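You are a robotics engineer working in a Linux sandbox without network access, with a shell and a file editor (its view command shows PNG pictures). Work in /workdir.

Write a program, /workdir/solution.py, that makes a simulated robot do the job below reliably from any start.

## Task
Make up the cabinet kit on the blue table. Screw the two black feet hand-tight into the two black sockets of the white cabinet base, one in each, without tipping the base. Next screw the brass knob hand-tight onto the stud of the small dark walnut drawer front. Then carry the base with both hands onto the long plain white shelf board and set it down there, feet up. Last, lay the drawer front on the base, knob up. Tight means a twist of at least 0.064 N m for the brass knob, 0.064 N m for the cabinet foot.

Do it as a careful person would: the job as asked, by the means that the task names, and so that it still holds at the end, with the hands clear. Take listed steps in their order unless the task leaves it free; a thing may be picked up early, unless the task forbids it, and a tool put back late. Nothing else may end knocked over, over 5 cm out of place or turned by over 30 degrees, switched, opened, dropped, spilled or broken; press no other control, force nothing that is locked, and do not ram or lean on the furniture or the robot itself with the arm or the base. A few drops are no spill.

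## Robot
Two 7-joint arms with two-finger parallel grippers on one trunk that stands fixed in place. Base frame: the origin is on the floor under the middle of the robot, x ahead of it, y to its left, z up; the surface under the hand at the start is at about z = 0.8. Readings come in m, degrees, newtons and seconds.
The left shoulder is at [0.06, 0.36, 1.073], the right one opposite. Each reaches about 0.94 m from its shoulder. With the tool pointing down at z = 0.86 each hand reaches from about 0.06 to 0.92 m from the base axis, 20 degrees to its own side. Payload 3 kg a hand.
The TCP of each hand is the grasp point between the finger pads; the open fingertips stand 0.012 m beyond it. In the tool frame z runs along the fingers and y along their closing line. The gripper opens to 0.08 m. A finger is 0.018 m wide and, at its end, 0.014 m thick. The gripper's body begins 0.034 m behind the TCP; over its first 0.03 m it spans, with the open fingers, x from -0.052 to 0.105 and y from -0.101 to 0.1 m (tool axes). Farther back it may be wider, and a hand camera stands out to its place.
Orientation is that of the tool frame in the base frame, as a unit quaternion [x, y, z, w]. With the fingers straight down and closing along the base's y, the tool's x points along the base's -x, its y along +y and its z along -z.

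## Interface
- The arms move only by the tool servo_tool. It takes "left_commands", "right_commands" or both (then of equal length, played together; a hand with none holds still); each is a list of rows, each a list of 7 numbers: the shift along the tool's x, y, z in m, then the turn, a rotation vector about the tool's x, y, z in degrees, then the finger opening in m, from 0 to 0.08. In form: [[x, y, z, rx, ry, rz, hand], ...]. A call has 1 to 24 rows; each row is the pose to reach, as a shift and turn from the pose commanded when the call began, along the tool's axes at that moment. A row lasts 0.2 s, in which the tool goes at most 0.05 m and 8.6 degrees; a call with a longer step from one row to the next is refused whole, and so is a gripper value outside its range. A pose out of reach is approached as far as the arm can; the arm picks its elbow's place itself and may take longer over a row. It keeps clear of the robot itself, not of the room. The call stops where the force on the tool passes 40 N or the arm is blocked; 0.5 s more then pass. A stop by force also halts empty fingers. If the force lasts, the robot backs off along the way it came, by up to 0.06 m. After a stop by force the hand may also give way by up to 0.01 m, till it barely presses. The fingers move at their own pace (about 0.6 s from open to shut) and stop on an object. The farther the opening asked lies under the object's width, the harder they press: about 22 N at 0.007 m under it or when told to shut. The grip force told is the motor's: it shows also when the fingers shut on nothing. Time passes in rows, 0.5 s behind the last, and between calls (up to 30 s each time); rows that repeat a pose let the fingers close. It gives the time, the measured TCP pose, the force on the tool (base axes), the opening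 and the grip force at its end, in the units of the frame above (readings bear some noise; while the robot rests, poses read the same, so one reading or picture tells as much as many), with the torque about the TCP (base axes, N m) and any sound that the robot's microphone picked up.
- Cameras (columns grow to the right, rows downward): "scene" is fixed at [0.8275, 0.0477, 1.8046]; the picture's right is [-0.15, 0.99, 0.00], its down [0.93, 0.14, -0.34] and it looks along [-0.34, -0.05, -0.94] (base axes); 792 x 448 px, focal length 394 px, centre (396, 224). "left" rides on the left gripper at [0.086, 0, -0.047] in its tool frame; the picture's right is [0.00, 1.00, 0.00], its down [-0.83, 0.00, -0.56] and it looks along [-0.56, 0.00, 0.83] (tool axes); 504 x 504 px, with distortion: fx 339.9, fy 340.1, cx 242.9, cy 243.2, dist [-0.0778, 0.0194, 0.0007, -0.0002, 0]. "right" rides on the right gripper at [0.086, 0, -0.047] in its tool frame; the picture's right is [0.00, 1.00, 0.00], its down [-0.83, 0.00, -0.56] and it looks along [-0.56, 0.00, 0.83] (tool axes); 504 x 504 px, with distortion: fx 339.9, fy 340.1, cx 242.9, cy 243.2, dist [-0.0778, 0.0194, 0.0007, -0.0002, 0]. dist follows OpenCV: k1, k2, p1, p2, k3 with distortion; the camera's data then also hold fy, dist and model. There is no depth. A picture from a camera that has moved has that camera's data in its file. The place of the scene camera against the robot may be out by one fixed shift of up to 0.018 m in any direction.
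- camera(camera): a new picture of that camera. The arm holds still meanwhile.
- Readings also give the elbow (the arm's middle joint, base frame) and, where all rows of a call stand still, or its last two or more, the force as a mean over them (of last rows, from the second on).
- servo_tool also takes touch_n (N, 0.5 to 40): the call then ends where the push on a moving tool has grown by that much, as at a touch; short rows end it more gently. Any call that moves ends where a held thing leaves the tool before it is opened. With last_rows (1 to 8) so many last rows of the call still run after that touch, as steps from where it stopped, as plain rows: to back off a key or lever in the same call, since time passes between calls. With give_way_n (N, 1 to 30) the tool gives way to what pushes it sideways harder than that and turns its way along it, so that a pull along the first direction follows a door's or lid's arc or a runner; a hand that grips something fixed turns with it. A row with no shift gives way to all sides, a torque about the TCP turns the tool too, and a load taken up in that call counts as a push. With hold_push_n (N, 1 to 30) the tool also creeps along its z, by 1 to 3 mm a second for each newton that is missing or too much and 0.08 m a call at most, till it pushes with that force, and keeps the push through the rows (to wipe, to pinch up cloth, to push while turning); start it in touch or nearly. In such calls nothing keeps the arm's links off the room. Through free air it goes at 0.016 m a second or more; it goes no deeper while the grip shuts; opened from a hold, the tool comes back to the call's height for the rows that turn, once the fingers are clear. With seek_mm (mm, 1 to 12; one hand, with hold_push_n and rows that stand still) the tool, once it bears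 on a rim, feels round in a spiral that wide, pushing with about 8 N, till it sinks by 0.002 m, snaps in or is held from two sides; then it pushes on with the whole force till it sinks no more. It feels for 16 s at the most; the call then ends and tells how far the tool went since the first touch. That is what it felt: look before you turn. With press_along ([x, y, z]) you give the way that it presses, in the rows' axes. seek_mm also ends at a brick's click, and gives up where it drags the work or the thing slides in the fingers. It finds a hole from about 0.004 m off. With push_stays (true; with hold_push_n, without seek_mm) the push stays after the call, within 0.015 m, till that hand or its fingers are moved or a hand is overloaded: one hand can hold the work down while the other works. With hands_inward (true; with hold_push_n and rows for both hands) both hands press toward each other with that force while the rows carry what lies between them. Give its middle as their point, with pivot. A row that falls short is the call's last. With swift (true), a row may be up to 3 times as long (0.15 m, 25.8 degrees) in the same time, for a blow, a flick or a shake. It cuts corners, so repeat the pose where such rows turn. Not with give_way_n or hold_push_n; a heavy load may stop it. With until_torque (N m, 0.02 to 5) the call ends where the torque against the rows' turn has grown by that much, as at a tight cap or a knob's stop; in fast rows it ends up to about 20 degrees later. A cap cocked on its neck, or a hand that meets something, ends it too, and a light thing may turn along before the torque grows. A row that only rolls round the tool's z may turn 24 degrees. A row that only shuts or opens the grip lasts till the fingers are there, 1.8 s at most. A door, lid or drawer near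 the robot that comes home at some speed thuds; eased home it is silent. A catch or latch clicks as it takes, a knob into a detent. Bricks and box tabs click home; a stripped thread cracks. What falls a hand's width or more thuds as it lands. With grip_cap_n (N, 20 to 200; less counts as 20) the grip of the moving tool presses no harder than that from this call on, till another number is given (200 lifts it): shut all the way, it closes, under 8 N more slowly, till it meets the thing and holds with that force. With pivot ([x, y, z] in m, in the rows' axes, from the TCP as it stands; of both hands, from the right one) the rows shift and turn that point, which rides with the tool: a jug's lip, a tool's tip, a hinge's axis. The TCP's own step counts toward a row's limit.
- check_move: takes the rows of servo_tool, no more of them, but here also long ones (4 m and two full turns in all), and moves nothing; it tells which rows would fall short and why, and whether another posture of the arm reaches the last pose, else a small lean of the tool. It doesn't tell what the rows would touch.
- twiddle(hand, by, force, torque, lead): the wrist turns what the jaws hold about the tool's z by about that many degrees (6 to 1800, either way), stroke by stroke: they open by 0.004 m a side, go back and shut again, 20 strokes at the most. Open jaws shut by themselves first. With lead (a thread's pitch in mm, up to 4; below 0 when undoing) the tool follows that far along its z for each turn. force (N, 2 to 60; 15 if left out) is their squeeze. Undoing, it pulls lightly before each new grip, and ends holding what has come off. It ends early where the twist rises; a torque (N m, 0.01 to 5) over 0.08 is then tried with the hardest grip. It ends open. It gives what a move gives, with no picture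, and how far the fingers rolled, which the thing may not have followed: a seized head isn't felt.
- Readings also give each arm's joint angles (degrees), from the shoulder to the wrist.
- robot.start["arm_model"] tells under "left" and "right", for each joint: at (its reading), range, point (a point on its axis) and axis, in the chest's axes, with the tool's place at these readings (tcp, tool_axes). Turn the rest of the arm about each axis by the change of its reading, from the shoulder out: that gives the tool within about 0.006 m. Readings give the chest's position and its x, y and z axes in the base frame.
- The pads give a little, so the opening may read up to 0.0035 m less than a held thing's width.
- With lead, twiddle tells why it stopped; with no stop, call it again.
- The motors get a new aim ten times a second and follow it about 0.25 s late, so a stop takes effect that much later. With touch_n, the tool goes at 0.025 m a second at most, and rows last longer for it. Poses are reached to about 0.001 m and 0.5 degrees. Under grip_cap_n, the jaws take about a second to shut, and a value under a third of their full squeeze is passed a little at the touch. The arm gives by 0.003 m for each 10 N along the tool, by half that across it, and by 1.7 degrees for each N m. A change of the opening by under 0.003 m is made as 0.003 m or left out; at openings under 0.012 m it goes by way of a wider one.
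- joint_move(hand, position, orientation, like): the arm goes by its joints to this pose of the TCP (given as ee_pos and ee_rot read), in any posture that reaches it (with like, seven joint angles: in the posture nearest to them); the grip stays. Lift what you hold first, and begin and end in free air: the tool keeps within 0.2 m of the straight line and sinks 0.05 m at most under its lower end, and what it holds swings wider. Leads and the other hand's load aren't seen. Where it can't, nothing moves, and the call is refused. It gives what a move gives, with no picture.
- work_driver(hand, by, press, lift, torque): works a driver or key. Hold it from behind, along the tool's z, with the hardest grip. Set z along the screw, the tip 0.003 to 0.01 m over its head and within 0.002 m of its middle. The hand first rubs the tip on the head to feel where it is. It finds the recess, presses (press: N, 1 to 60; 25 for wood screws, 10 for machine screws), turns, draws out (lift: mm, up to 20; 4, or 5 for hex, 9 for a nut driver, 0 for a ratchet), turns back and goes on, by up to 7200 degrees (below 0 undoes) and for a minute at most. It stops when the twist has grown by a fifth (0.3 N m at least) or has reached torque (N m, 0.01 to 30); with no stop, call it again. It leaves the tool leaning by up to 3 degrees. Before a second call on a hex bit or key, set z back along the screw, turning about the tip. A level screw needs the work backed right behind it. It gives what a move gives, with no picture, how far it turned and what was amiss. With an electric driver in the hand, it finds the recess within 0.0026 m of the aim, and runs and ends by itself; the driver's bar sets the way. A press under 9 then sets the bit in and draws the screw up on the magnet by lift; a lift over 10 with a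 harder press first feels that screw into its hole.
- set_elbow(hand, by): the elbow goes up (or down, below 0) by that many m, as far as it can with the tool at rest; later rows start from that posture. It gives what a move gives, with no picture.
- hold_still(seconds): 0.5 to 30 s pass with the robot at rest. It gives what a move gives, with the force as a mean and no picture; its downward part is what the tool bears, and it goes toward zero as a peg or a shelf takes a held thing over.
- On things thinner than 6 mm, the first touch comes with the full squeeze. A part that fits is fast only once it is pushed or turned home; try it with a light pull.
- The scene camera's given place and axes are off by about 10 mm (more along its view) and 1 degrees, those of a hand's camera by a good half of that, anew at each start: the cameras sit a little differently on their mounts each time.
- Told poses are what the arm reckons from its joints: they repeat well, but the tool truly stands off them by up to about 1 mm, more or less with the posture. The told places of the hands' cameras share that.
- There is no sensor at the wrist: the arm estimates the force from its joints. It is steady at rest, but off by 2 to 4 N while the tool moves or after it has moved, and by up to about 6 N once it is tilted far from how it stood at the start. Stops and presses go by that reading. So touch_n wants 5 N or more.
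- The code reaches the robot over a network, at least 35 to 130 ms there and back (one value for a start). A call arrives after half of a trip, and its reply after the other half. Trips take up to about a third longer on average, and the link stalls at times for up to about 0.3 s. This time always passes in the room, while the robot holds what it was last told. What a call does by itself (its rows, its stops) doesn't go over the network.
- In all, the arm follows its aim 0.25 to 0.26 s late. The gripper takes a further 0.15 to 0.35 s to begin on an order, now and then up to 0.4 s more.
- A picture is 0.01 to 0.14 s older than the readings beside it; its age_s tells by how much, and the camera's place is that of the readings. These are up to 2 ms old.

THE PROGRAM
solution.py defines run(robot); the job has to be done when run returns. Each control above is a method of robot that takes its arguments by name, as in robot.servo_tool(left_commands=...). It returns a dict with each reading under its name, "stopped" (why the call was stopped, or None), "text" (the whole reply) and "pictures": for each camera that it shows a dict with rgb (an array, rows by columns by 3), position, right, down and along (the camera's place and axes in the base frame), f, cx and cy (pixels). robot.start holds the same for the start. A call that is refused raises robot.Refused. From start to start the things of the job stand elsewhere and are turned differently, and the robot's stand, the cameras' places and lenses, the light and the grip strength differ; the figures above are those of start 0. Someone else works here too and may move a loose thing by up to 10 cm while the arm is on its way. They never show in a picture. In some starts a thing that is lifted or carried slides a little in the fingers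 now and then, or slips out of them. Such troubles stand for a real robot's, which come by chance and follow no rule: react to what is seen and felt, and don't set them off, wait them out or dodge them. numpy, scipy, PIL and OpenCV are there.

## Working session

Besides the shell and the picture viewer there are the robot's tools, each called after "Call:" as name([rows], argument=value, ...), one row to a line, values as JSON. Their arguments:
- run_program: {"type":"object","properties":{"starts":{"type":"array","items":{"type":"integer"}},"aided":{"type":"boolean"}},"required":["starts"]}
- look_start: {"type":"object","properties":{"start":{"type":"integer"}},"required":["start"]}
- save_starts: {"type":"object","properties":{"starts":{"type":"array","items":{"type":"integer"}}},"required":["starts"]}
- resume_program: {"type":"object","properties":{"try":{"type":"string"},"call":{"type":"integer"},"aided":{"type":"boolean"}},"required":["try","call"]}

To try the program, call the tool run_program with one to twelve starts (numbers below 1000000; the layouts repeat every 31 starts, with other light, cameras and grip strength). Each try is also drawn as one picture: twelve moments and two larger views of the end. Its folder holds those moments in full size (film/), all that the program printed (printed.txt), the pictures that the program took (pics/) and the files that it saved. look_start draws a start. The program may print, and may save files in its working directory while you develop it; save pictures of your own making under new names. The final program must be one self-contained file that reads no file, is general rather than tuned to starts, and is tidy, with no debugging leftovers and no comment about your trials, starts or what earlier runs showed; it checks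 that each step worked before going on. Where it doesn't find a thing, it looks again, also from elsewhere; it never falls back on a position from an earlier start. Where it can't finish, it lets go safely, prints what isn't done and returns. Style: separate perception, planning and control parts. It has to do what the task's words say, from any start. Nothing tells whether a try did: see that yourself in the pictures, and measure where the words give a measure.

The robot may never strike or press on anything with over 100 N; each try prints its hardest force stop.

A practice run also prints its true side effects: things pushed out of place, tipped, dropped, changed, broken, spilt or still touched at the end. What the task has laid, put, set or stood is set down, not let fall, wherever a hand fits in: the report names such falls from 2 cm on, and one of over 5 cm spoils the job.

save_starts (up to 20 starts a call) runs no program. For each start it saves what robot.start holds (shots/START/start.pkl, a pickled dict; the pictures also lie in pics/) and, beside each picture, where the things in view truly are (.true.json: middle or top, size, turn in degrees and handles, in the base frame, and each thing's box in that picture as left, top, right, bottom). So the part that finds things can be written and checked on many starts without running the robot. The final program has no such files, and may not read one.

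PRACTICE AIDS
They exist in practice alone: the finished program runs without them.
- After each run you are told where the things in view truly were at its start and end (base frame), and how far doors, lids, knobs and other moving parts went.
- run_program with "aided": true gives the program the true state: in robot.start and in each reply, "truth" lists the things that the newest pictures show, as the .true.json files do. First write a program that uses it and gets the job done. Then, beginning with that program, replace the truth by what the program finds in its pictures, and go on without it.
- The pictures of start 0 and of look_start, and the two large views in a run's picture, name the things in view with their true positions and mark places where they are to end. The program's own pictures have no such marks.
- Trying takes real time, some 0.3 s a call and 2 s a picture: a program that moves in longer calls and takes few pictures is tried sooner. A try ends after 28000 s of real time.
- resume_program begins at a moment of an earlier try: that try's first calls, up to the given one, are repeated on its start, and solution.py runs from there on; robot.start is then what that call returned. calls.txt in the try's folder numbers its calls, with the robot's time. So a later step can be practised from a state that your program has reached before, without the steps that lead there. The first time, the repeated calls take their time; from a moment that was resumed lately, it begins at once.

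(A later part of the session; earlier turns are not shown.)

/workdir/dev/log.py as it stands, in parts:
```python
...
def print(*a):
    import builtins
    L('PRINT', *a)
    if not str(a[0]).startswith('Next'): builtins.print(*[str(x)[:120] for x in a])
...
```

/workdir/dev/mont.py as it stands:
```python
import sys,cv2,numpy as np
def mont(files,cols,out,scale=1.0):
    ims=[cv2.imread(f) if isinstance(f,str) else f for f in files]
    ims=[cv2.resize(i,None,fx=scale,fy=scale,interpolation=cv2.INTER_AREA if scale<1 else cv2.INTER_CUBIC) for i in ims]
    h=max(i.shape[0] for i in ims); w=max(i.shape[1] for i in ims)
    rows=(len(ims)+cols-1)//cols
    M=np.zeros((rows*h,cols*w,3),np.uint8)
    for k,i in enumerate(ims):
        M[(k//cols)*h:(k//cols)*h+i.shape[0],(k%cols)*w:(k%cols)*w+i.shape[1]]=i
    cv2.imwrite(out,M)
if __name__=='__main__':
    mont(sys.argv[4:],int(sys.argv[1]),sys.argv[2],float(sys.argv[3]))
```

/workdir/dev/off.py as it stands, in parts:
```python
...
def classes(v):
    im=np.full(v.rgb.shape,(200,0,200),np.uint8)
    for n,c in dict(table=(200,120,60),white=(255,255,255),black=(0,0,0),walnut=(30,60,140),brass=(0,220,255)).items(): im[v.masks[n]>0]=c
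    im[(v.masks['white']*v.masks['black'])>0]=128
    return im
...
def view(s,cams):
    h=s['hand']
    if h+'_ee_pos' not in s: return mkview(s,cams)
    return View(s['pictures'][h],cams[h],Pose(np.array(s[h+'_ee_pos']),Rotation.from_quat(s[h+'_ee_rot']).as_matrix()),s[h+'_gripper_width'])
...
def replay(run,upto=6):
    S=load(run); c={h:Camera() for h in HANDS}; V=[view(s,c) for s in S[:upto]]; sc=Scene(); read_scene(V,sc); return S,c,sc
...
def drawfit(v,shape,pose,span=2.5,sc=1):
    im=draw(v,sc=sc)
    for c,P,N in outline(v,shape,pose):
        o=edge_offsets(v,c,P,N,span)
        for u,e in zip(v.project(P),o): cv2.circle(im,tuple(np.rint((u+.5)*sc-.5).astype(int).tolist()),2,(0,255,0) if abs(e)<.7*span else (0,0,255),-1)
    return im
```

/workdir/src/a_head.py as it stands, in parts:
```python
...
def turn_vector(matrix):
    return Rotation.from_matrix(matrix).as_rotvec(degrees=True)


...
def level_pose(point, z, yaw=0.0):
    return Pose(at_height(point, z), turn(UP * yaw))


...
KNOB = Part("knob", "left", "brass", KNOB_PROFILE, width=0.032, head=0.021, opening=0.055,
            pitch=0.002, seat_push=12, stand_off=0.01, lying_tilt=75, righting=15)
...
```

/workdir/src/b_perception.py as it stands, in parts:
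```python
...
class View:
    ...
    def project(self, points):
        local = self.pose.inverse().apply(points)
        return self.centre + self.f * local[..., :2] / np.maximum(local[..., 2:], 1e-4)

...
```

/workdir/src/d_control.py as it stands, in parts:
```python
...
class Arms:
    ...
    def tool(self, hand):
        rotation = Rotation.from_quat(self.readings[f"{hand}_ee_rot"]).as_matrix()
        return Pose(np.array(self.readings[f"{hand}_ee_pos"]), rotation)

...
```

Call:
run_program(starts=[83,84,85,87,88,89,90,91])

```text
start 83: the program ran to its end; ended at 557 s after 298 calls; force stops 0; side effects: none; picture: runs/029_start83/film.png
truly, at the start (base frame, m): upturned cabinet base middle [0.754, -0.096, 0.815], turned 1.0 degrees; walnut drawer front middle [0.819, 0.209, 0.809], turned -49.0 degrees; white cabinet shelf middle [0.4, -0.05, 0.808], turned 90.0 degrees; brass knob middle [0.7, 0.15, 0.814], turned 90.0 degrees; meter power button middle [0.67, 0.365, 0.836], slid to -0.0 (shut 0.0, open 0.003); cabinet foot middle [0.68, -0.25, 0.839], turned 90.0 degrees; moisture meter middle [0.641, 0.365, 0.814], turned 90.0 degrees; nail batten middle [0.39, 0.37, 0.819], turned 92.0 degrees; driver direction slider middle [0.561, 0.516, 0.853], slid to 0.01 (shut 0.0, open 0.02); cabinet foot middle [0.83, -0.25, 0.839], turned 90.0 degrees; cordless driver middle [0.58, 0.537, 0.83], turned 90.0 degrees; cordless driver battery middle [0.688, 0.52, 0.83], turned 90.0 degrees; driver trigger middle [0.57, 0.555, 0.83], slid to -0.0 (shut 0.0, open 0.008); rubber mallet middle [0.305, 0.56, 0.829], turned -90.0 degrees
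truly, at the end (base frame, m): upturned cabinet base middle [0.4, -0.05, 0.831], turned -89.0 degrees; walnut drawer front middle [0.4, -0.049, 0.843], turned -179.0 degrees; white cabinet shelf middle [0.4, -0.05, 0.808], turned 90.0 degrees; driver direction slider middle [0.561, 0.516, 0.853], slid to 0.01 (shut 0.0, open 0.02); first nail middle [0.392, 0.31, 0.854], slid to 0.0 (shut 0.0, open 0.02); nail batten middle [0.39, 0.37, 0.819], turned 92.0 degrees; cordless driver middle [0.58, 0.537, 0.83], turned 90.0 degrees; meter power button middle [0.67, 0.365, 0.836], slid to -0.0 (shut 0.0, open 0.003); driver trigger middle [0.57, 0.555, 0.83], slid to -0.0 (shut 0.0, open 0.008); moisture meter middle [0.641, 0.365, 0.814], turned 90.0 degrees; rubber mallet middle [0.305, 0.56, 0.829], turned -90.0 degrees; cordless driver battery middle [0.688, 0.52, 0.83], turned 90.0 degrees; cabinet foot middle [0.402, -0.14, 0.885], turned -79.0 degrees; cabinet foot middle [0.398, 0.04, 0.885], turned -169.0 degrees; table fence middle [0.585, -0.761, 0.82], slid to 0.0 (shut 0.0, open 0.42)
truly, parts that move: meter power button slides from 0 (shut) to 3 (open) mm: -0 at the start, -0 to -0 on the way, -0 at the end; driver direction slider slides from 0 (shut) to 20 (open) mm: 10 at the start, 10 to 10 on the way, 10 at the end; driver trigger slides from 0 (shut) to 8 (open) mm: -0 at the start, -0 to -0 on the way, -0 at the end; first nail slides from 0 (shut) to 20 (open) mm: 0 at the start, 0 to 0 on the way, 0 at the end; second nail slides from 0 (shut) to 20 (open) mm: 0 at the start, 0 to 0 on the way, 0 at the end; third castor fork turns from 0 (shut) to 360 (open) degrees: 0 at the start, 0 to 0 on the way, 0 at the end; third castor wheel turns from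 0 (shut) to 360 (open) degrees: -0 at the start, -0 to -0 on the way, -0 at the end; table fence slides from 0 (shut) to 420 (open) mm: 0 at the start, 0 to 0 on the way, 0 at the end
Setback: the knob keeps sliding in the fingers
Setback: the knob keeps sliding in the fingers
Setback: the knob keeps sliding in the fingers
The job is done.

start 84: the program ran to its end; ended at 455 s after 226 calls; force stops 0; side effects: none; picture: runs/029_start84/film.png
truly, at the start (base frame, m): upturned cabinet base middle [0.743, -0.044, 0.815], turned -6.0 degrees; walnut drawer front middle [0.802, 0.227, 0.809], turned 69.0 degrees; white cabinet shelf middle [0.4, -0.05, 0.808], turned 90.0 degrees; brass knob middle [0.7, 0.15, 0.814], turned 90.0 degrees; cabinet foot middle [0.68, -0.25, 0.839], turned 90.0 degrees; meter power button middle [0.67, 0.365, 0.836], slid to -0.0 (shut 0.0, open 0.003); moisture meter middle [0.641, 0.365, 0.814], turned 90.0 degrees; cabinet foot middle [0.83, -0.25, 0.839], turned 90.0 degrees; nail batten middle [0.39, 0.37, 0.819], turned 92.0 degrees; cordless driver battery middle [0.688, 0.52, 0.83], turned 90.0 degrees; cordless driver middle [0.58, 0.537, 0.83], turned 90.0 degrees
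truly, at the end (base frame, m): upturned cabinet base middle [0.4, -0.051, 0.831], turned -89.0 degrees; walnut drawer front middle [0.4, -0.052, 0.843], turned 1.0 degrees; white cabinet shelf middle [0.4, -0.05, 0.808], turned 90.0 degrees; driver direction slider middle [0.561, 0.516, 0.853], slid to 0.01 (shut 0.0, open 0.02); first nail middle [0.392, 0.31, 0.854], slid to 0.0 (shut 0.0, open 0.02); nail batten middle [0.39, 0.37, 0.819], turned 92.0 degrees; cordless driver middle [0.58, 0.537, 0.83], turned 90.0 degrees; meter power button middle [0.67, 0.365, 0.836], slid to -0.0 (shut 0.0, open 0.003); driver trigger middle [0.57, 0.555, 0.83], slid to -0.0 (shut 0.0, open 0.008); moisture meter middle [0.641, 0.365, 0.814], turned 90.0 degrees; rubber mallet middle [0.305, 0.56, 0.829], turned -90.0 degrees; cordless driver battery middle [0.688, 0.52, 0.83], turned 90.0 degrees; driver chuck middle [0.525, 0.628, 0.83], turned to -0.0 degrees (shut 0.0, open 360.0); cabinet foot middle [0.402, -0.141, 0.885], turned -85.0 degrees; cabinet foot middle [0.397, 0.039, 0.885], turned -154.0 degrees; table fence middle [0.585, -0.761, 0.82], slid to 0.0 (shut 0.0, open 0.42)
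truly, parts that move: meter power button slides from 0 (shut) to 3 (open) mm: -0 at the start, -0 to -0 on the way, -0 at the end; first nail slides from 0 (shut) to 20 (open) mm: 0 at the start, 0 to 0 on the way, 0 at the end; second nail slides from 0 (shut) to 20 (open) mm: 0 at the start, 0 to 0 on the way, 0 at the end; third castor fork turns from 0 (shut) to 360 (open) degrees: 0 at the start, 0 to 0 on the way, 0 at the end; third castor wheel turns from 0 (shut) to 360 (open) degrees: -0 at the start, -0 to -0 on the way, -0 at the end; table fence slides from 0 (shut) to 420 (open) mm: 0 at the start, 0 to 0 on the way, 0 at the end; driver direction slider slides from 0 (shut) to 20 (open) mm: 10 at the start, 10 to 10 on the way, 10 at the end; driver trigger slides from 0 (shut) to 8 (open) mm: -0 at the start, -0 to -0 on the way, -0 at the end
Setback: the drawer front is not where it was
The job is done.

start 85: the program ran to its end; ended at 422 s after 206 calls; force stops 0; side effects: none; picture: runs/029_start85/film.png
truly, at the start (base frame, m): upturned cabinet base middle [0.75, -0.05, 0.815], turned 180.0 degrees; walnut drawer front middle [0.817, 0.233, 0.809], turned 172.0 degrees; white cabinet shelf middle [0.4, -0.05, 0.808], turned 90.0 degrees; brass knob middle [0.7, 0.15, 0.814], turned 90.0 degrees; cabinet foot middle [0.68, -0.25, 0.839], turned 90.0 degrees; meter power button middle [0.67, 0.365, 0.836], slid to -0.0 (shut 0.0, open 0.003); moisture meter middle [0.641, 0.365, 0.814], turned 90.0 degrees; nail batten middle [0.39, 0.37, 0.819], turned 92.0 degrees; cabinet foot middle [0.83, -0.25, 0.839], turned 90.0 degrees; driver direction slider middle [0.561, 0.516, 0.853], slid to 0.01 (shut 0.0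, open 0.02); cordless driver middle [0.58, 0.537, 0.83], turned 90.0 degrees; cordless driver battery middle [0.688, 0.52, 0.83], turned 90.0 degrees; rubber mallet middle [0.305, 0.56, 0.829], turned -90.0 degrees
truly, at the end (base frame, m): upturned cabinet base middle [0.402, -0.051, 0.831], turned 91.0 degrees; walnut drawer front middle [0.404, -0.053, 0.843], turned -179.0 degrees; white cabinet shelf middle [0.4, -0.05, 0.808], turned 90.0 degrees; driver direction slider middle [0.561, 0.516, 0.853], slid to 0.01 (shut 0.0, open 0.02); first nail middle [0.392, 0.31, 0.854], slid to 0.0 (shut 0.0, open 0.02); nail batten middle [0.39, 0.37, 0.819], turned 92.0 degrees; cordless driver middle [0.58, 0.537, 0.83], turned 90.0 degrees; meter power button middle [0.67, 0.365, 0.836], slid to -0.0 (shut 0.0, open 0.003); driver trigger middle [0.57, 0.555, 0.83], slid to -0.0 (shut 0.0, open 0.008); moisture meter middle [0.641, 0.365, 0.814], turned 90.0 degrees; rubber mallet middle [0.305, 0.56, 0.829], turned -90.0 degrees; cordless driver battery middle [0.688, 0.52, 0.83], turned 90.0 degrees; driver chuck middle [0.525, 0.628, 0.83], turned to -0.0 degrees (shut 0.0, open 360.0); cabinet foot middle [0.404, -0.141, 0.885], turned -76.0 degrees; fence lock lever middle [0.562, -0.765, 0.852], turned to -0.0 degrees (shut 0.0, open 70.0); cabinet foot middle [0.4, 0.039, 0.885], turned -161.0 degrees
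truly, parts that move: meter power button slides from 0 (shut) to 3 (open) mm: -0 at the start, -0 to -0 on the way, -0 at the end; driver direction slider slides from 0 (shut) to 20 (open) mm: 10 at the start, 10 to 10 on the way, 10 at the end; first nail slides from 0 (shut) to 20 (open) mm: 0 at the start, 0 to 0 on the way, 0 at the end; second nail slides from 0 (shut) to 20 (open) mm: 0 at the start, 0 to 0 on the way, 0 at the end; driver trigger slides from 0 (shut) to 8 (open) mm: -0 at the start, -0 to -0 on the way, -0 at the end; driver chuck turns from 0 (shut) to 360 (open) degrees: -0 at the start, -0 to -0 on the way, -0 at the end; third castor fork turns from 0 (shut) to 360 (open) degrees: 0 at the start, 0 to 0 on the way, 0 at the end; third castor wheel turns from 0 (shut) to 360 (open) degrees: -0 at the start, -0 to -0 on the way, -0 at the end
The job is done.

start 87: the program ran to its end; ended at 496 s after 253 calls; force stops 0; side effects: none; picture: runs/029_start87/film.png
truly, at the start (base frame, m): upturned cabinet base middle [0.75, -0.05, 0.815], turned -180.0 degrees; walnut drawer front middle [0.789, 0.259, 0.809], turned 101.0 degrees; white cabinet shelf middle [0.387, -0.068, 0.808], turned 99.0 degrees; brass knob middle [0.7, 0.15, 0.814], turned 90.0 degrees; meter power button middle [0.67, 0.365, 0.836], slid to -0.0 (shut 0.0, open 0.003); moisture meter middle [0.641, 0.365, 0.814], turned 90.0 degrees; cabinet foot middle [0.68, -0.25, 0.839], turned 90.0 degrees; nail batten middle [0.39, 0.37, 0.819], turned 92.0 degrees; cordless driver battery middle [0.688, 0.52, 0.83], turned 90.0 degrees; cordless driver middle [0.58, 0.537, 0.83], turned 90.0 degrees; cabinet foot middle [0.83, -0.25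, 0.839], turned 90.0 degrees; rubber mallet middle [0.305, 0.56, 0.829], turned -90.0 degrees
truly, at the end (base frame, m): upturned cabinet base middle [0.403, 0.034, 0.831], turned 97.0 degrees; walnut drawer front middle [0.402, 0.033, 0.843], turned 7.0 degrees; white cabinet shelf middle [0.387, -0.068, 0.808], turned 99.0 degrees; driver direction slider middle [0.561, 0.516, 0.853], slid to 0.01 (shut 0.0, open 0.02); first nail middle [0.392, 0.31, 0.854], slid to 0.0 (shut 0.0, open 0.02); nail batten middle [0.39, 0.37, 0.819], turned 92.0 degrees; cordless driver middle [0.58, 0.537, 0.83], turned 90.0 degrees; meter power button middle [0.67, 0.365, 0.836], slid to -0.0 (shut 0.0, open 0.003); driver trigger middle [0.57, 0.555, 0.83], slid to -0.0 (shut 0.0, open 0.008); moisture meter middle [0.641, 0.365, 0.814], turned 90.0 degrees; rubber mallet middle [0.305, 0.56, 0.829], turned -90.0 degrees; cordless driver battery middle [0.688, 0.52, 0.83], turned 90.0 degrees; driver chuck middle [0.525, 0.628, 0.83], turned to -0.0 degrees (shut 0.0, open 360.0); cabinet foot middle [0.392, 0.123, 0.885], turned 95.0 degrees; table fence middle [0.585, -0.761, 0.82], slid to 0.0 (shut 0.0, open 0.42); brass knob middle [0.402, 0.033, 0.866], turned -148.0 degrees
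truly, parts that move: meter power button slides from 0 (shut) to 3 (open) mm: -0 at the start, -0 to -0 on the way, -0 at the end; first nail slides from 0 (shut) to 20 (open) mm: 0 at the start, 0 to 0 on the way, 0 at the end; second nail slides from 0 (shut) to 20 (open) mm: 0 at the start, 0 to 0 on the way, 0 at the end; third castor fork turns from 0 (shut) to 360 (open) degrees: 0 at the start, 0 to 0 on the way, 0 at the end; third castor wheel turns from 0 (shut) to 360 (open) degrees: -0 at the start, -0 to -0 on the way, -0 at the end; driver direction slider slides from 0 (shut) to 20 (open) mm: 10 at the start, 10 to 10 on the way, 10 at the end; driver trigger slides from 0 (shut) to 8 (open) mm: -0 at the start, -0 to -0 on the way, -0 at the end; driver chuck turns from 0 (shut) to 360 (open) degrees: -0 at the start, -0 to -0 on the way, -0 at the end
Setback: stopped in row 7 (right hand): the held thing left the tool; the commanded pose is now the measured one
Setback: stopped in row 7 (right hand): the held thing left the tool; the commanded pose is now the measured one
The job is done.

start 88: the program ran to its end; ended at 573 s after 290 calls; force stops 1, the hardest at 40 N; side effects: none; picture: runs/029_start88/film.png
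truly, at the start (base frame, m): upturned cabinet base middle [0.75, 0.0, 0.815], turned 180.0 degrees; walnut drawer front middle [0.86, 0.262, 0.809], turned 122.0 degrees; white cabinet shelf middle [0.4, 0.0, 0.808], turned 90.0 degrees; cabinet foot middle [0.68, -0.2, 0.839], turned 90.0 degrees; brass knob middle [0.7, 0.2, 0.814], turned 90.0 degrees; meter power button middle [0.67, 0.415, 0.836], slid to -0.0 (shut 0.0, open 0.003); moisture meter middle [0.641, 0.415, 0.814], turned 90.0 degrees; cabinet foot middle [0.83, -0.2, 0.839], turned 90.0 degrees; nail batten middle [0.39, 0.42, 0.819], turned 92.0 degrees; cordless driver middle [0.58, 0.587, 0.83], turned 90.0 degrees; cordless driver battery middle [0.688, 0.57, 0.83], turned 90.0 degrees
truly, at the end (base frame, m): upturned cabinet base middle [0.401, -0.039, 0.831], turned 92.0 degrees; walnut drawer front middle [0.4, -0.039, 0.843], turned 2.0 degrees; white cabinet shelf middle [0.4, 0.0, 0.808], turned 90.0 degrees; nail batten middle [0.39, 0.42, 0.819], turned 92.0 degrees; meter power button middle [0.67, 0.415, 0.836], slid to -0.0 (shut 0.0, open 0.003); moisture meter middle [0.641, 0.415, 0.814], turned 90.0 degrees; cordless driver middle [0.58, 0.587, 0.83], turned 90.0 degrees; fence lock lever middle [0.562, -0.715, 0.852], turned to -0.0 degrees (shut 0.0, open 70.0); cabinet foot middle [0.403, -0.129, 0.885], turned -85.0 degrees; table fence middle [0.585, -0.711, 0.82], slid to 0.0 (shut 0.0, open 0.42); cabinet foot middle [0.398, 0.051, 0.885], turned -162.0 degrees
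truly, parts that move: meter power button slides from 0 (shut) to 3 (open) mm: -0 at the start, -0 to -0 on the way, -0 at the end; first nail slides from 0 (shut) to 20 (open) mm: 0 at the start, 0 to 0 on the way, 0 at the end; third castor fork turns from 0 (shut) to 360 (open) degrees: 0 at the start, 0 to 0 on the way, 0 at the end; third castor wheel turns from 0 (shut) to 360 (open) degrees: -0 at the start, -0 to -0 on the way, -0 at the end; second castor fork turns from 0 (shut) to 360 (open) degrees: 0 at the start, 0 to 0 on the way, 0 at the end; second castor wheel turns from 0 (shut) to 360 (open) degrees: -0 at the start, -0 to -0 on the way, -0 at the end; fence lock lever turns from 0 (shut) to 70 (open) degrees: -0 at the start, -0 to -0 on the way, -0 at the end; table fence slides from 0 (shut) to 420 (open) mm: 0 at the start, 0 to 0 on the way, 0 at the end
Setback: stopped in row 4 (left hand): the force on the tool passed its limit at 40 N (the readings are from after the s
Setback: the base is not where it was
The job is done.

start 89: the program ran to its end; ended at 382 s after 189 calls; force stops 0; side effects: none; picture: runs/029_start89/film.png
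truly, at the start (base frame, m): upturned cabinet base middle [0.75, 0.0, 0.815], turned -180.0 degrees; walnut drawer front middle [0.831, 0.284, 0.809], turned 11.0 degrees; white cabinet shelf middle [0.4, 0.0, 0.808], turned 90.0 degrees; cabinet foot middle [0.68, -0.2, 0.839], turned 90.0 degrees; brass knob middle [0.7, 0.2, 0.814], turned 90.0 degrees; meter power button middle [0.67, 0.415, 0.836], slid to -0.0 (shut 0.0, open 0.003); moisture meter middle [0.641, 0.415, 0.814], turned 90.0 degrees; cabinet foot middle [0.83, -0.2, 0.839], turned 90.0 degrees; cordless driver battery middle [0.688, 0.57, 0.83], turned 90.0 degrees; nail batten middle [0.39, 0.42, 0.819], turned 92.0 degrees; cordless driver middle [0.58, 0.587, 0.83], turned 90.0 degrees; driver trigger middle [0.57, 0.605, 0.83], slid to -0.0 (shut 0.0, open 0.008)
truly, at the end (base frame, m): upturned cabinet base middle [0.4, 0.039, 0.831], turned 88.0 degrees; walnut drawer front middle [0.4, 0.037, 0.843], turned -2.0 degrees; white cabinet shelf middle [0.4, 0.0, 0.808], turned 90.0 degrees; first nail middle [0.392, 0.36, 0.854], slid to 0.0 (shut 0.0, open 0.02); nail batten middle [0.39, 0.42, 0.819], turned 92.0 degrees; driver direction slider middle [0.561, 0.566, 0.853], slid to 0.01 (shut 0.0, open 0.02); meter power button middle [0.67, 0.415, 0.836], slid to -0.0 (shut 0.0, open 0.003); moisture meter middle [0.641, 0.415, 0.814], turned 90.0 degrees; cordless driver middle [0.58, 0.587, 0.83], turned 90.0 degrees; driver trigger middle [0.57, 0.605, 0.83], slid to -0.0 (shut 0.0, open 0.008); cabinet foot middle [0.402, 0.129, 0.885], turned -167.0 degrees; rubber mallet middle [0.305, 0.61, 0.829], turned -90.0 degrees; cordless driver battery middle [0.688, 0.57, 0.83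], turned 90.0 degrees; fence lock lever middle [0.563, -0.715, 0.852], turned to -0.0 degrees (shut 0.0, open 70.0); driver chuck middle [0.525, 0.678, 0.83], turned to -0.0 degrees (shut 0.0, open 360.0); table fence middle [0.585, -0.711, 0.82], slid to 0.0 (shut 0.0, open 0.42)
truly, parts that move: meter power button slides from 0 (shut) to 3 (open) mm: -0 at the start, -0 to -0 on the way, -0 at the end; driver trigger slides from 0 (shut) to 8 (open) mm: -0 at the start, -0 to -0 on the way, -0 at the end; first nail slides from 0 (shut) to 20 (open) mm: 0 at the start, 0 to 0 on the way, 0 at the end; driver chuck turns from 0 (shut) to 360 (open) degrees: -0 at the start, -0 to -0 on the way, -0 at the end; third castor fork turns from 0 (shut) to 360 (open) degrees: 0 at the start, 0 to 0 on the way, 0 at the end; third castor wheel turns from 0 (shut) to 360 (open) degrees: -0 at the start, -0 to -0 on the way, -0 at the end; second castor fork turns from 0 (shut) to 360 (open) degrees: 0 at the start, 0 to 0 on the way, 0 at the end; table fence slides from 0 (shut) to 420 (open) mm: 0 at the start, 0 to 0 on the way, 0 at the end
The job is done.

start 90: the program ran to its end; ended at 390 s after 192 calls; force stops 0; side effects: none; picture: runs/029_start90/film.png
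truly, at the start (base frame, m): upturned cabinet base middle [0.7, 0.0, 0.815], turned -180.0 degrees; walnut drawer front middle [0.817, 0.251, 0.809], turned 114.0 degrees; white cabinet shelf middle [0.35, 0.0, 0.808], turned 90.0 degrees; cabinet foot middle [0.63, -0.2, 0.839], turned 90.0 degrees; cabinet foot middle [0.78, -0.2, 0.839], turned 90.0 degrees; brass knob middle [0.65, 0.2, 0.814], turned 90.0 degrees; meter power button middle [0.62, 0.415, 0.836], slid to -0.0 (shut 0.0, open 0.003); moisture meter middle [0.591, 0.415, 0.814], turned 90.0 degrees; nail batten middle [0.34, 0.42, 0.819], turned 92.0 degrees; driver direction slider middle [0.511, 0.566, 0.853], slid to 0.01 (shut 0.0, open 0.02)
truly, at the end (base frame, m): upturned cabinet base middle [0.35, 0.082, 0.831], turned 89.0 degrees; walnut drawer front middle [0.349, 0.084, 0.843], turned -2.0 degrees; white cabinet shelf middle [0.35, 0.0, 0.808], turned 90.0 degrees; meter power button middle [0.62, 0.415, 0.836], slid to -0.0 (shut 0.0, open 0.003); driver direction slider middle [0.511, 0.566, 0.853], slid to 0.01 (shut 0.0, open 0.02); moisture meter middle [0.591, 0.415, 0.814], turned 90.0 degrees; nail batten middle [0.34, 0.42, 0.819], turned 92.0 degrees; cordless driver middle [0.53, 0.587, 0.83], turned 90.0 degrees; driver trigger middle [0.52, 0.605, 0.83], slid to -0.0 (shut 0.0, open 0.008); cabinet foot middle [0.352, 0.172, 0.885], turned -164.0 degrees; cordless driver battery middle [0.638, 0.57, 0.83], turned 90.0 degrees; fence lock lever middle [0.513, -0.715, 0.852], turned to -0.0 degrees (shut 0.0, open 70.0); rubber mallet middle [0.255, 0.61, 0.829], turned -90.0 degrees; driver chuck middle [0.475, 0.678, 0.83], turned to -0.0 degrees (shut 0.0, open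 360.0); table fence middle [0.535, -0.711, 0.82], slid to 0.0 (shut 0.0, open 0.42); brass knob middle [0.349, 0.084, 0.866], turned 171.0 degrees
truly, parts that move: meter power button slides from 0 (shut) to 3 (open) mm: -0 at the start, -0 to -0 on the way, -0 at the end; driver direction slider slides from 0 (shut) to 20 (open) mm: 10 at the start, 10 to 10 on the way, 10 at the end; first nail slides from 0 (shut) to 20 (open) mm: 0 at the start, 0 to 0 on the way, 0 at the end; driver trigger slides from 0 (shut) to 8 (open) mm: -0 at the start, -0 to -0 on the way, -0 at the end; driver chuck turns from 0 (shut) to 360 (open) degrees: -0 at the start, -0 to -0 on the way, -0 at the end; third castor fork turns from 0 (shut) to 360 (open) degrees: 0 at the start, 0 to 0 on the way, 0 at the end; third castor wheel turns from 0 (shut) to 360 (open) degrees: -0 at the start, -0 to -0 on the way, -0 at the end; fence lock lever turns from 0 (shut) to 70 (open) degrees: -0 at the start, -0 to -0 on the way, -0 at the end
The job is done.

start 91: the program ran to its end; ended at 401 s after 200 calls; force stops 0; side effects: none; picture: runs/029_start91/film.png
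truly, at the start (base frame, m): upturned cabinet base middle [0.706, -0.143, 0.815], turned 178.0 degrees; walnut drawer front middle [0.774, 0.216, 0.809], turned 86.0 degrees; white cabinet shelf middle [0.35, -0.1, 0.808], turned 90.0 degrees; cabinet foot middle [0.63, -0.3, 0.839], turned 90.0 degrees; brass knob middle [0.65, 0.1, 0.814], turned 90.0 degrees; meter power button middle [0.62, 0.315, 0.836], slid to -0.0 (shut 0.0, open 0.003); moisture meter middle [0.591, 0.315, 0.814], turned 90.0 degrees; cabinet foot middle [0.78, -0.3, 0.839], turned 90.0 degrees; driver direction slider middle [0.511, 0.466, 0.853], slid to 0.01 (shut 0.0, open 0.02)
truly, at the end (base frame, m): upturned cabinet base middle [0.351, -0.1, 0.831], turned 91.0 degrees; walnut drawer front middle [0.353, -0.101, 0.843], turned 2.0 degrees; white cabinet shelf middle [0.35, -0.1, 0.808], turned 90.0 degrees; driver direction slider middle [0.511, 0.466, 0.853], slid to 0.01 (shut 0.0, open 0.02); cordless driver middle [0.53, 0.487, 0.83], turned 90.0 degrees; driver trigger middle [0.52, 0.505, 0.83], slid to -0.0 (shut 0.0, open 0.008); meter power button middle [0.62, 0.315, 0.836], slid to -0.0 (shut 0.0, open 0.003); cordless driver battery middle [0.638, 0.47, 0.83], turned 90.0 degrees; moisture meter middle [0.591, 0.315, 0.814], turned 90.0 degrees; driver chuck middle [0.475, 0.578, 0.83], turned to -0.0 degrees (shut 0.0, open 360.0); nail batten middle [0.34, 0.32, 0.819], turned 92.0 degrees; cabinet foot middle [0.354, -0.19, 0.885], turned -76.0 degrees; rubber mallet middle [0.255, 0.51, 0.829], turned -90.0 degrees; printer power button middle [0.62, 0.712, 0.848], slid to -0.0 (shut 0.0, open 0.003); tape cover middle [0.545, 0.74, 0.857], turned to -0.0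 degrees (shut 0.0, open 100.0); brass knob middle [0.353, -0.101, 0.866], turned -163.0 degrees
truly, parts that move: meter power button slides from 0 (shut) to 3 (open) mm: -0 at the start, -0 to -0 on the way, -0 at the end; driver direction slider slides from 0 (shut) to 20 (open) mm: 10 at the start, 10 to 10 on the way, 10 at the end; first nail slides from 0 (shut) to 20 (open) mm: 0 at the start, 0 to 0 on the way, 0 at the end; second nail slides from 0 (shut) to 20 (open) mm: 0 at the start, 0 to 0 on the way, 0 at the end; driver trigger slides from 0 (shut) to 8 (open) mm: -0 at the start, -0 to -0 on the way, -0 at the end; driver chuck turns from 0 (shut) to 360 (open) degrees: -0 at the start, -0 to -0 on the way, -0 at the end; printer power button slides from 0 (shut) to 3 (open) mm: -0 at the start, -0 to -0 on the way, -0 at the end; tape cover turns from 0 (shut) to 100 (open) degrees: -0 at the start, -0 to -0 on the way, -0 at the end
The job is done.
```

```bash
cd /workdir/dev && python3 st.py 029; cat lg.py
```

```text
029_start83 t13.6 IS_AT -0 False held[-9.6,-0.1,13.3]/0.5 t4.2 -0 1! SWING -6 5 t4.9 -0 0 7 held[-1.7,-1.2,-3.1]/33.3 held[3.0,1.4,2.1]/33.4 held[-4.6,-0.1,4.7]/2.5 held[3.7,0.1,-3.8]/0.2 <124 Setback: the knob keeps sliding in the fingers> t-0.2 held[-3.7,0.3,3.3]/3.2 t-3.2 IS_AT -0 False held[-0.8,-0.3,-0.0]/3.8 held[4.5,0.3,-3.5]/3.3 held[-1.9,-0.8,-3.1]/33.2 held[-4.6,-0.5,4.2]/2.1 held[5.7,1.2,-0.8]/35.4 <164 Setback: the knob keeps sliding in the fingers> t0.2 held[-3.3,0.4,3.3]/2.9 held[4.0,-0.4,-4.1]/1.1 held[-3.6,-0.1,3.7]/2.8 held[8.9,0.3,-6.0]/64.4 <193 Setback: the knob keeps sliding in the fingers> t2.5 held[3.0,-0.3,-0.0]/1.0 t5.5 IS_AT -1 True 8 0 2 7 CARRY LAY_F t0.4 | min foot 0.63 knob 0.42 like 0.8  
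029_start84 t4.5 -0 0! SWING -13 6 t4.4 -0 0 6 <109 AGAIN FAILED drawer front 0.0 [0. 0. 0.]> <109 Setback: the drawer front is not where it was> t-0.5 DRAG t0.3 t2.9 4 0 4 CARRY LAY_F t0.0 | min foot 0.65 knob 0.65 like 0.79  
029_start85 t4.7 0 0 5! SWING -3 6 t4.5 -0 0 7 DRAG t0.5 held[2.2,-0.1,9.8]/0.9 t4.1 3 -0 4 CARRY LAY_F t-0.2 | min foot 0.57 like 0.79  
029_start87 <16 Setback: stopped in row 7 (right hand): the held thing left the tool; the commanded pose is now> STAND <32 Setback: stopped in row 7 (right hand): the held thing left the tool; the commanded pose is now> STAND t-0.7 t4.5 -0 1! SWING -6 6 t5.0 0 0 7 held[-2.9,0.1,3.2]/2.6 held[-0.3,-0.4,-0.0]/3.2 t-2.5 IS_AT 0 False held[3.4,0.3,-3.4]/3.1 held[-3.1,0.2,3.4]/3.6 t0.5 IS_AT -2 True 6 -0 4 CARRY LAY_F t-0.4 | min foot 0.6 knob 0.48 like 0.82  
029_start88 t4.2 -0 1 6 SWING -2 6 t4.2 -0 1 7 DRAG t-0.2 t3.4 3 0 4 CARRY <174 Setback: stopped in row 4 (left hand): the force on the tool passed its limit at 40 N (the read> RETIG 34 4! RETIG -16 2 <213 AGAIN FAILED base 0.38 [2.6 0.1 0.6]> <213 Setback: the base is not where it was> RETIG -0 6 CARRY LAY_F t-0.5 | min foot 0.58 base 0.37 knob 0.6 like 0.78  
029_start89 t5.2 -0 0! SWING -14 6 t4.6 0 -0 4 t3.8 2 0 2 6 CARRY LAY_F t0.9 | min foot 0.59 socket 0.73 like 0.79  
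029_start90 t4.5 0 0 4 SWING -4 5! t4.5 0 0 4 held[-0.1,-0.3,-0.0]/1.3 t3.0 3 0 3 CARRY LAY_F t0.8 | min foot 0.61 knob 0.6 like 0.8  
029_start91 t4.4 0 0 6 SWING -3 5 held[-0.2,0.3,-0.0]/1.3 t5.0 0 0 7 held[-3.0,0.1,3.2]/2.9 held[0.2,-0.1,-0.0]/2.3 t-3.0 IS_AT 0 False held[-0.0,0.0,-0.0]/2.4 held[-0.5,0.2,0.0]/2.4 t-0.1 IS_AT 0 True 3 0 4 CARRY LAY_F t-0.5 | min foot 0.64 socket 0.7 knob 0.58 like 0.8  
"""compact log: lg.py RUN [from_call to_call] [-v]"""
import sys,re,glob
a=[x for x in sys.argv[1:] if x!='-v']; v='-v' in sys.argv
lo,hi=(int(a[1]),int(a[2])) if len(a)>2 else (0,10**6); n=0; insurvey=False; out=[]
for l in open(glob.glob(f'/workdir/runs/{a[0]}/log.txt')[0]):
    l=l.rstrip(); m=re.match(r'  \[(\d+)\]',l)
    if m: n=int(m[1])
    if not l.startswith(' '): insurvey=l.startswith('survey')
    if not lo<=n<=hi: continue
    if 'truth' in l and not v or l.startswith(('SETBACK','wind')) and not v: continue
    if m and (insurvey or not v): continue
    l=re.sub(r' +',' ',l).replace('[ ','[').replace(', ',' ').replace("'hold_push_n':",'P').replace("'touch_n':",'T').replace(' tilt 0.0','').replace(' 0.8 ]',']')
    if l.startswith(('survey','release','bring')) and not v: continue
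    out.append(('\n' if v or l.startswith(('PRINT',' scene','SETB')) else ' ;')+(f'<{n}>' if l.startswith(('PRINT','SETB')) else '')+l.strip())
print(''.join(out))
```

```bash
cd /workdir && grep -n "held\|PRINT\|SETBACK\|touch \|scene" runs/029_start83/log.txt | cut -c1-330 | sed -n 12,70p
```

```text
128:PRINT Next: screw in a foot of the base.
140:    held [0.6 0.6 0. ] tilt 0.6
146:    held [0.3 0.  0. ] tilt 0.5
152:    touch 4.9
191:  scene [] 5.7 s | shelf [ 0.4006 -0.0505  0.8   ] 90.0 tilt 0.0 | base [ 0.717  -0.0594  0.8   ] -95.8 tilt 0.0 | drawer front [0.8183 0.2086 0.8   ] 130.6 tilt 0.0 | knob [0.7003 0.1495 0.8   ] tilt 0 like 0.81
192:PRINT Next: screw in a knob of the drawer front.
205:    held [-0.4  0.6  0. ] tilt 0.6
211:    held [-1.7 -1.2 -3.1] tilt 33.3
215:    held [3.  1.4 2.1] tilt 33.4
219:    held [-4.6 -0.1  4.7] tilt 2.5
223:    held [ 3.7  0.1 -3.8] tilt 0.2
224:SETBACK in mate the knob keeps sliding in the fingers
225:SETBACK in fit_part the knob keeps sliding in the fingers
226:PRINT Setback: the knob keeps sliding in the fingers
231:    touch -0.2
245:  scene [] 5.4 s | shelf [ 0.4004 -0.0504  0.8   ] 90.0 tilt 0.0 | base [ 0.717  -0.0595  0.8   ] -95.8 tilt 0.0 | drawer front [0.815  0.2672 0.8   ] 132.5 tilt 0.0 | knob [0.7003 0.1492 0.8   ] tilt 0 like 0.82
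246:PRINT Next: screw in a knob of the drawer front.
259:    held [0.2 0.4 0. ] tilt 0.6
265:    held [-3.7  0.3  3.3] tilt 3.2
269:    held [-0.1 -0.2  0. ] tilt 0.5
274:    touch -3.2
284:    held [-0.8 -0.3 -0. ] tilt 3.8
290:    held [ 4.5  0.3 -3.5] tilt 3.3
294:    held [-1.9 -0.8 -3.1] tilt 33.2
298:    held [-4.6 -0.5  4.2] tilt 2.1
302:    held [ 5.7  1.2 -0.8] tilt 35.4
303:SETBACK in mate the knob keeps sliding in the fingers
304:SETBACK in fit_part the knob keeps sliding in the fingers
305:PRINT Setback: the knob keeps sliding in the fingers
310:    touch 0.2
324:  scene [] 6.1 s | shelf [ 0.4006 -0.0505  0.8   ] 90.1 tilt 0.0 | base [ 0.7171 -0.0596  0.8   ] -95.8 tilt 0.0 | drawer front [0.8156 0.2669 0.8   ] 132.6 tilt 0.0 | knob [0.7005 0.1506 0.8   ] tilt 0 like 0.82
325:PRINT Next: screw in a knob of the drawer front.
338:    held [-0.1  0.8  0. ] tilt 0.9
344:    held [-3.3  0.4  3.3] tilt 2.9
348:    held [ 4.  -0.4 -4.1] tilt 1.1
352:    held [-3.6 -0.1  3.7] tilt 2.8
356:    held [ 8.9  0.3 -6. ] tilt 64.4
357:SETBACK in mate the knob keeps sliding in the fingers
358:SETBACK in fit_part the knob keeps sliding in the fingers
359:PRINT Setback: the knob keeps sliding in the fingers
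364:    touch 2.5
378:  scene [] 6.3 s | shelf [ 0.4005 -0.0504  0.8   ] 90.0 tilt 0.0 | base [ 0.7171 -0.0594  0.8   ] -95.8 tilt 0.0 | drawer front [0.8158 0.2669 0.8   ] 132.6 tilt 0.0 | knob [0.7    0.1513 0.8   ] tilt 0 like 0.82
379:PRINT Next: screw in a knob of the drawer front.
392:    held [-0.4  0.3 -0. ] tilt 0.7
398:    held [ 3.  -0.3 -0. ] tilt 1.0
403:    touch 5.5
455:  scene [] 5.6 s | shelf [ 0.4005 -0.0505  0.8   ] 90.0 tilt 0.0 | base [ 0.717  -0.0596  0.8   ] -95.8 tilt 0.0 | drawer front [0.8045 0.2668 0.8   ] 116.3 tilt 0.0
456:PRINT Next: carry the base onto the shelf.
489:  scene [] 8.2 s | shelf [ 0.4005 -0.0505  0.8   ] 90.0 tilt 0.0 | base [ 0.4005 -0.0505  0.816 ] -89.0 tilt 0.0 | drawer front [0.8046 0.2669 0.8   ] 116.3 tilt 0.0
490:PRINT Next: lay the drawer front on the base.
504:    touch 0.4
518:  scene [] 8.7 s | shelf [ 0.4003 -0.0506  0.8   ] 90.0 tilt 0.0 | base [ 0.4005 -0.0506  0.816 ] -89.0 tilt 0.0 | drawer front [ 0.4007 -0.0497  0.834 ] -179.0 tilt 0.0
520:PRINT The job is done.
```

```bash
cd /workdir && sed -n 200,232p runs/029_start83/log.txt | cut -c1-200; cat dev/off.py; cat dev/t16.py | head -30; for s in 87 91; do grep -n -B1 "held \[" runs/029_start$s/log.txt | grep -v '^--' | cut -c1-60 | paste - - ; done
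```

```text
  [113] t 223.3 1  l [0.6992, 0.1506, 0.8205] roll 125/132 lean 0.1 F [1.0, -1.3, 1.6] Tz 0.15 w 0.0307  
mate drawer front 0
  [114] t 224.3 2  l [0.6991, 0.1505, 0.8318] roll 125/132 lean 0.1 F [1.9, -0.8, 0.5] Tz 0.04 w 0.0307  
  [115] shot 42 left
    again knob 0.52 dz 0.0
    held [-0.4  0.6  0. ] tilt 0.6
bring
  [116] t 227.7 11  l [0.8182, 0.2194, 0.8491] roll 144/148 lean 0.4 F [1.5, -2.2, 0.7] Tz -0.01 w 0.0307  
  [117] t 228.5 1  l [0.8188, 0.2182, 0.8515] roll 144/148 lean 0.3 F [2.3, -2.0, 0.8] Tz -0.09 w 0.0307  
  [118] shot 43 left
    again knob 0.54 dz 3.1
    held [-1.7 -1.2 -3.1] tilt 33.3
  [119] t 230.6 5  l [0.8189, 0.2268, 0.8467] roll 135/130 lean 33.7 F [-0.2, -3.8, 0.2] Tz 0.11 w 0.0307  
  [120] shot 44 left
    again knob 0.51 dz -1.6
    held [3.  1.4 2.1] tilt 33.4
  [121] t 232.8 5  l [0.8191, 0.2203, 0.8503] roll 145/147 lean 0.2 F [0.5, -1.0, 1.9] Tz 0.02 w 0.0307  
  [122] shot 45 left
    again knob 0.69 dz -4.7
    held [-4.6 -0.1  4.7] tilt 2.5
  [123] t 234.1 1  l [0.8185, 0.2157, 0.8553] roll 144/147 lean 0.2 F [1.0, -2.3, 0.5] Tz -0.06 w 0.0307  
  [124] shot 46 left
    again knob 0.51 dz 3.8
    held [ 3.7  0.1 -3.8] tilt 0.2
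SETBACK in mate the knob keeps sliding in the fingers
SETBACK in fit_part the knob keeps sliding in the fingers
PRINT Setback: the knob keeps sliding in the fingers
let_go
bring
  [125] t 237.7 12  l [0.6999, 0.1493, 0.832] roll 125/133 lean 0.3 F [1.3, -1.6, 0.3] Tz 0.0 w 0.0307  
  [126] t 240.0 10 {'touch_n': 6} l [0.7002, 0.1498, 0.8208] roll 125/133 lean 0.3 F [2.4, -1.1, 3.4] Tz 0.1 w 0.0307  TOUCH
    touch -0.2
release
import sys,pickle,time,glob; sys.path.insert(0,'/workdir/dev')
import numpy as np
np.set_printoptions(precision=4,suppress=True,linewidth=170)
for f in sorted(glob.glob('/workdir/src/[a-e]_*.py')): exec(compile(open(f).read(),f,'exec'))
from mont import mont
CAMT=Pose(np.array([0.0858,0,-0.0478]),np.array([[0,1,0],[-0.8268,0,-0.5625],[-0.5625,0,0.8268]]).T)
def mkview(s,cams,opening=0.08):
    h=list(s['pictures'])[0]; p=s['pictures'][h]
    told=Pose(np.array(p['position']),Rotation.from_matrix(np.array([p['right'],p['down'],p['along']]).T).as_matrix())
    return View(p,cams[h],told@CAMT.inverse(),s.get(h+'_gripper_width',opening))
def tp(s,name):
    return [level_pose(t['centre'],t['foot_top_z'][0],t['yaw']) for t in s['truth'] if name in t['name']]
def draw(v,items=(),sc=1):
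    im=np.clip(v.rgb[...,::-1]*(0.6+0.4*v.clear[...,None]),0,255).astype(np.uint8); im=cv2.resize(im,None,fx=sc,fy=sc,interpolation=cv2.INTER_CUBIC)
    for shape,pose in items:
        for c,P,N in outline(v,shape,pose):
            for u in v.project(P): cv2.circle(im,tuple(np.rint((u+.5)*sc-.5).astype(int).tolist()),1,(0,0,255),-1)
    return im
def classes(v):
    im=np.full(v.rgb.shape,(200,0,200),np.uint8)
    for n,c in dict(table=(200,120,60),white=(255,255,255),black=(0,0,0),walnut=(30,60,140),brass=(0,220,255)).items(): im[v.masks[n]>0]=c
    im[(v.masks['white']*v.masks['black'])>0]=128
    return im
def load(run):
    S=pickle.load(open(glob.glob(f'/workdir/runs/{run}/shots.pkl')[0],'rb'))
    for s in S:
        for h,p in s['pictures'].items():
            s['hand']=h
            if p['rgb'].ndim<3: p['rgb']=cv2.imdecode(p['rgb'],1)
    return S
def view(s,cams):
    h=s['hand']
    if h+'_ee_pos' not in s: return mkview(s,cams)
    return View(s['pictures'][h],cams[h],Pose(np.array(s[h+'_ee_pos']),Rotation.from_quat(s[h+'_ee_rot']).as_matrix()),s[h+'_gripper_width'])
def relief_im(sc,extra=()):
    r=sc.relief(); im=cv2.applyColorMap(((r-0.8)/0.125*255).clip(0,255).astype(np.uint8),cv2.COLORMAP_VIRIDIS); im=cv2.resize(im,None,fx=2,fy=2,interpolation=cv2.INTER_NEAREST)
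    for pts,col in extra:
        for p in np.reshape(pts,(-1,3)): cv2.circle(im,(int((p[1]-MAP_Y[0])/CELL*2+1),int((p[0]-MAP_X[0])/CELL*2+1)),1,col,-1)
    return im
def report(sc,S):
    T={}
    for s in S:
        for t in s['truth']: T[(t['name'],tuple(t['centre']))]=t
    out=[]
    for b,p in sc.poses.items():
        t=[t for t in T.values() if b.name in t['name']]
        out.append(f"{b.name} {((p.p[:2]-t[-1]['centre'][:2])*1000).round(1)} {wrap(p.yaw-t[-1]['yaw'],180):.1f} z{p.p[2]:.3f}" if t else f"{b.name} {p.p} {p.yaw:.1f} tilt {p.tilt:.1f}")
    for part,ps in sc.loose.items():
        for p in ps:
            c=p.apply(UP*part.profile[-1][1]/2); ts=[t for t in T.values() if part.name in t['name']]
            out.append(f"{part.name} {((c-min(ts,key=lambda t:apart(t['centre'],c))['centre'])*1000).round(1) if ts else c} tilt {p.tilt:.0f}")
    print(' | '.join(out))
def replay(run,upto=6):
    S=load(run); c={h:Camera() for h in HANDS}; V=[view(s,c) for s in S[:upto]]; sc=Scene(); read_scene(V,sc); return S,c,sc
def truths(s,*names):
    return [(t['name'].split()[-1],t['centre'],t['yaw'],t.get('tilt'),t.get('foot_top_z')) for t in s['truth'] if any(n in t['name'] for n in names) and 'yaw' in t]
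def drawfit(v,shape,pose,span=2.5,sc=1):
    im=draw(v,sc=sc)
    for c,P,N in outline(v,shape,pose):
        o=edge_offsets(v,c,P,N,span)
        for u,e in zip(v.project(P),o): cv2.circle(im,tuple(np.rint((u+.5)*sc-.5).astype(int).tolist()),2,(0,255,0) if abs(e)<.7*span else (0,0,255),-1)
    return im
from off import *
# read_scene on all surveys of a run, following the log
import re
def surveys(run):
    out=[];cur=None
    for l in open(f'/workdir/runs/{run}/log.txt'):
        if l.startswith('survey'): cur=[]
        m=re.search(r'shot (\d+)',l)
        if m and cur is not None: cur.append(int(m[1]))
        if l.startswith('  scene'): out.append((list(cur),l.count('| foot'),l.count('| knob')))
        if l.startswith('PRINT'): cur=None
    return out
if __name__=='__main__':
  for run,first in (('020_start0',1),('020_start2',0)):
    S,c,sc=replay(run)
    for idx,nf,nk in surveys(run)[1:]:
        sc.fitted[BASE]=[first,1-first][:2-nf]; sc.fitted[FRONT]=[0][:1-nk]
        V=[view(S[i],c) for i in idx]; t=time.time(); m=read_scene(V,sc); print(idx[0],[x.name for x in m],round(time.time()-t,1),[round(fit(V,sc.shape(b),p,FLAT)[1],2) for b,p in sc.poses.items()],round(fit(V,sc.shape(BASE),sc.poses[BASE].turned(UP*180,sc.poses[BASE].p),FLAT)[1],2),end=' '); report(Scene(sc.poses),[S[i] for i in idx])
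23-    again foot 1.0 dz -0.5	24:    held [ 0.8  0.3 -0. ] tilt 0.6
116-    again foot 1.0 dz -0.3	117:    held [0.6 0.4 0. ] tilt 0.6
122-    again foot 1.0 dz -0.5	123:    held [-0.2 -0.2  0. ] tilt 0.7
210-    again foot 1.0 dz -0.8	211:    held [ 0.8  0.5 -0. ] tilt 0.4
216-    again foot 1.0 dz -0.7	217:    held [-0.4  0.1 -0. ] tilt 0.7
275-    again knob 0.48 dz -2.2	276:    held [-0.1 -0.1 -0. ] tilt 0.5
281-    again knob 0.53 dz -3.0	282:    held [-2.9  0.1  3.2] tilt 2.6
285-    again knob 0.57 dz 0.8	286:    held [-0.3 -0.4 -0. ] tilt 3.2
300-    again knob 0.53 dz 3.1	301:    held [ 3.4  0.3 -3.4] tilt 3.1
306-    again knob 0.54 dz -3.3	307:    held [-3.1  0.2  3.4] tilt 3.6
310-    again knob 0.55 dz 0.4	311:    held [-0.4  0.2  0. ] tilt 1.1
23-    again foot 0.91 dz 0.5	24:    held [-0.9 -0.1 -0. ] tilt 0.8
29-    again foot 1.0 dz -0.1	30:    held [ 0.7  0.5 -0. ] tilt 0.2
122-    again foot 0.94 dz 0.4	123:    held [-0.3 -0.1 -0. ] tilt 0.9
128-    again foot 0.96 dz 0.1	129:    held [-0.2  0.3 -0. ] tilt 1.3
187-    again knob 0.58 dz -3.2	188:    held [-3.   0.1  3.2] tilt 2.9
193-    again knob 0.58 dz 0.0	194:    held [ 0.2 -0.1 -0. ] tilt 2.3
208-    again knob 0.61 dz 0.6	209:    held [-0.  0. -0.] tilt 2.4
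214-    again knob 0.61 dz 0.6	215:    held [-0.5  0.2  0. ] tilt 2.4
```

```bash
cd /workdir/dev && cat mont.py && cat > t21.py <<'E'
from off import *
import re
def held_shots(run,part='knob'):
    out=[];last=None
    L=open(glob.glob(f'/workdir/runs/{run}/log.txt')[0]).read().split('\n')
    for i,l in enumerate(L):
        m=re.search(r'shot (\d+)',l)
        if m: last=int(m[1])
        if l.startswith('    held') and part in L[i-1]: out.append(last)
    return out
if __name__=='__main__':
    ims=[]
    for run,ks in (('029_start83',(0,1)),('029_start87',(0,1)),('029_start91',(0,1)),('029_start89',(0,1))):
        S,c,sc=replay(run); H=held_shots(run)
        print(run,c['left'].mount.p*1000,turn_vector(c['left'].mount.R),c['left'].gains)
        for k in ks:
            v=view(S[H[k]],c); pose=level_pose(v.tool.p,v.tool.p[2]-KNOB.head)
            u=v.project(v.tool.p).astype(int); 
            im=drawfit(v,KNOB.shape,pose,sc=2)[2*(u[1]-90):2*(u[1]+90),2*(u[0]-90):2*(u[0]+90)]
            cl=cv2.resize(classes(v),None,fx=2,fy=2,interpolation=0)[2*(u[1]-90):2*(u[1]+90),2*(u[0]-90):2*(u[0]+90)]
            ims.append(np.hstack([im,cl]))
    cv2.imwrite('/tmp/k.png',np.vstack([np.hstack(ims[i:i+2]) for i in range(0,8,2)]))
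E
python3 t21.py
```

```text
import sys,cv2,numpy as np
def mont(files,cols,out,scale=1.0):
    ims=[cv2.imread(f) if isinstance(f,str) else f for f in files]
    ims=[cv2.resize(i,None,fx=scale,fy=scale,interpolation=cv2.INTER_AREA if scale<1 else cv2.INTER_CUBIC) for i in ims]
    h=max(i.shape[0] for i in ims); w=max(i.shape[1] for i in ims)
    rows=(len(ims)+cols-1)//cols
    M=np.zeros((rows*h,cols*w,3),np.uint8)
    for k,i in enumerate(ims):
        M[(k//cols)*h:(k//cols)*h+i.shape[0],(k%cols)*w:(k%cols)*w+i.shape[1]]=i
    cv2.imwrite(out,M)
if __name__=='__main__':
    mont(sys.argv[4:],int(sys.argv[1]),sys.argv[2],float(sys.argv[3]))
029_start83 [ 6.2118 -0.6207  2.0774] [-0.0483 -0.3573  0.3275] [0.8567 0.8746 0.8817]
029_start87 [-3.7611  2.4355  7.7399] [-0.1185 -0.491   0.0929] [0.9128 0.9507 0.9202]
029_start91 [-4.5675 -1.8768  5.6516] [-0.0706 -0.0553  0.1326] [1.1186 1.0847 1.0441]
029_start89 [ 1.6111  1.0337 -8.0117] [ 0.2104 -0.4367 -0.5983] [0.9465 0.9522 0.9389]Traceback (most recent call last):
  File "/workdir/dev/t21.py", line 22, in <module>
    cv2.imwrite('/tmp/k.png',np.vstack([np.hstack(ims[i:i+2]) for i in range(0,8,2)]))
                                        ~~~~~~~~~^^^^^^^^^^^^
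    return _nx.concatenate(arrs, 1, dtype=dtype, casting=casting)
           ~~~~~~~~~~~~~~~^^^^^^^^^^^^^^^^^^^^^^^^^^^^^^^^^^^^^^^
ValueError: all the input array dimensions except for the concatenation axis must match exactly, but along dimension 0, the array at index 0 has size 314 and the array at index 1 has size 312
```

View /tmp/k.png

```text
The path /tmp/k.png does not exist. Please provide a valid path.
```

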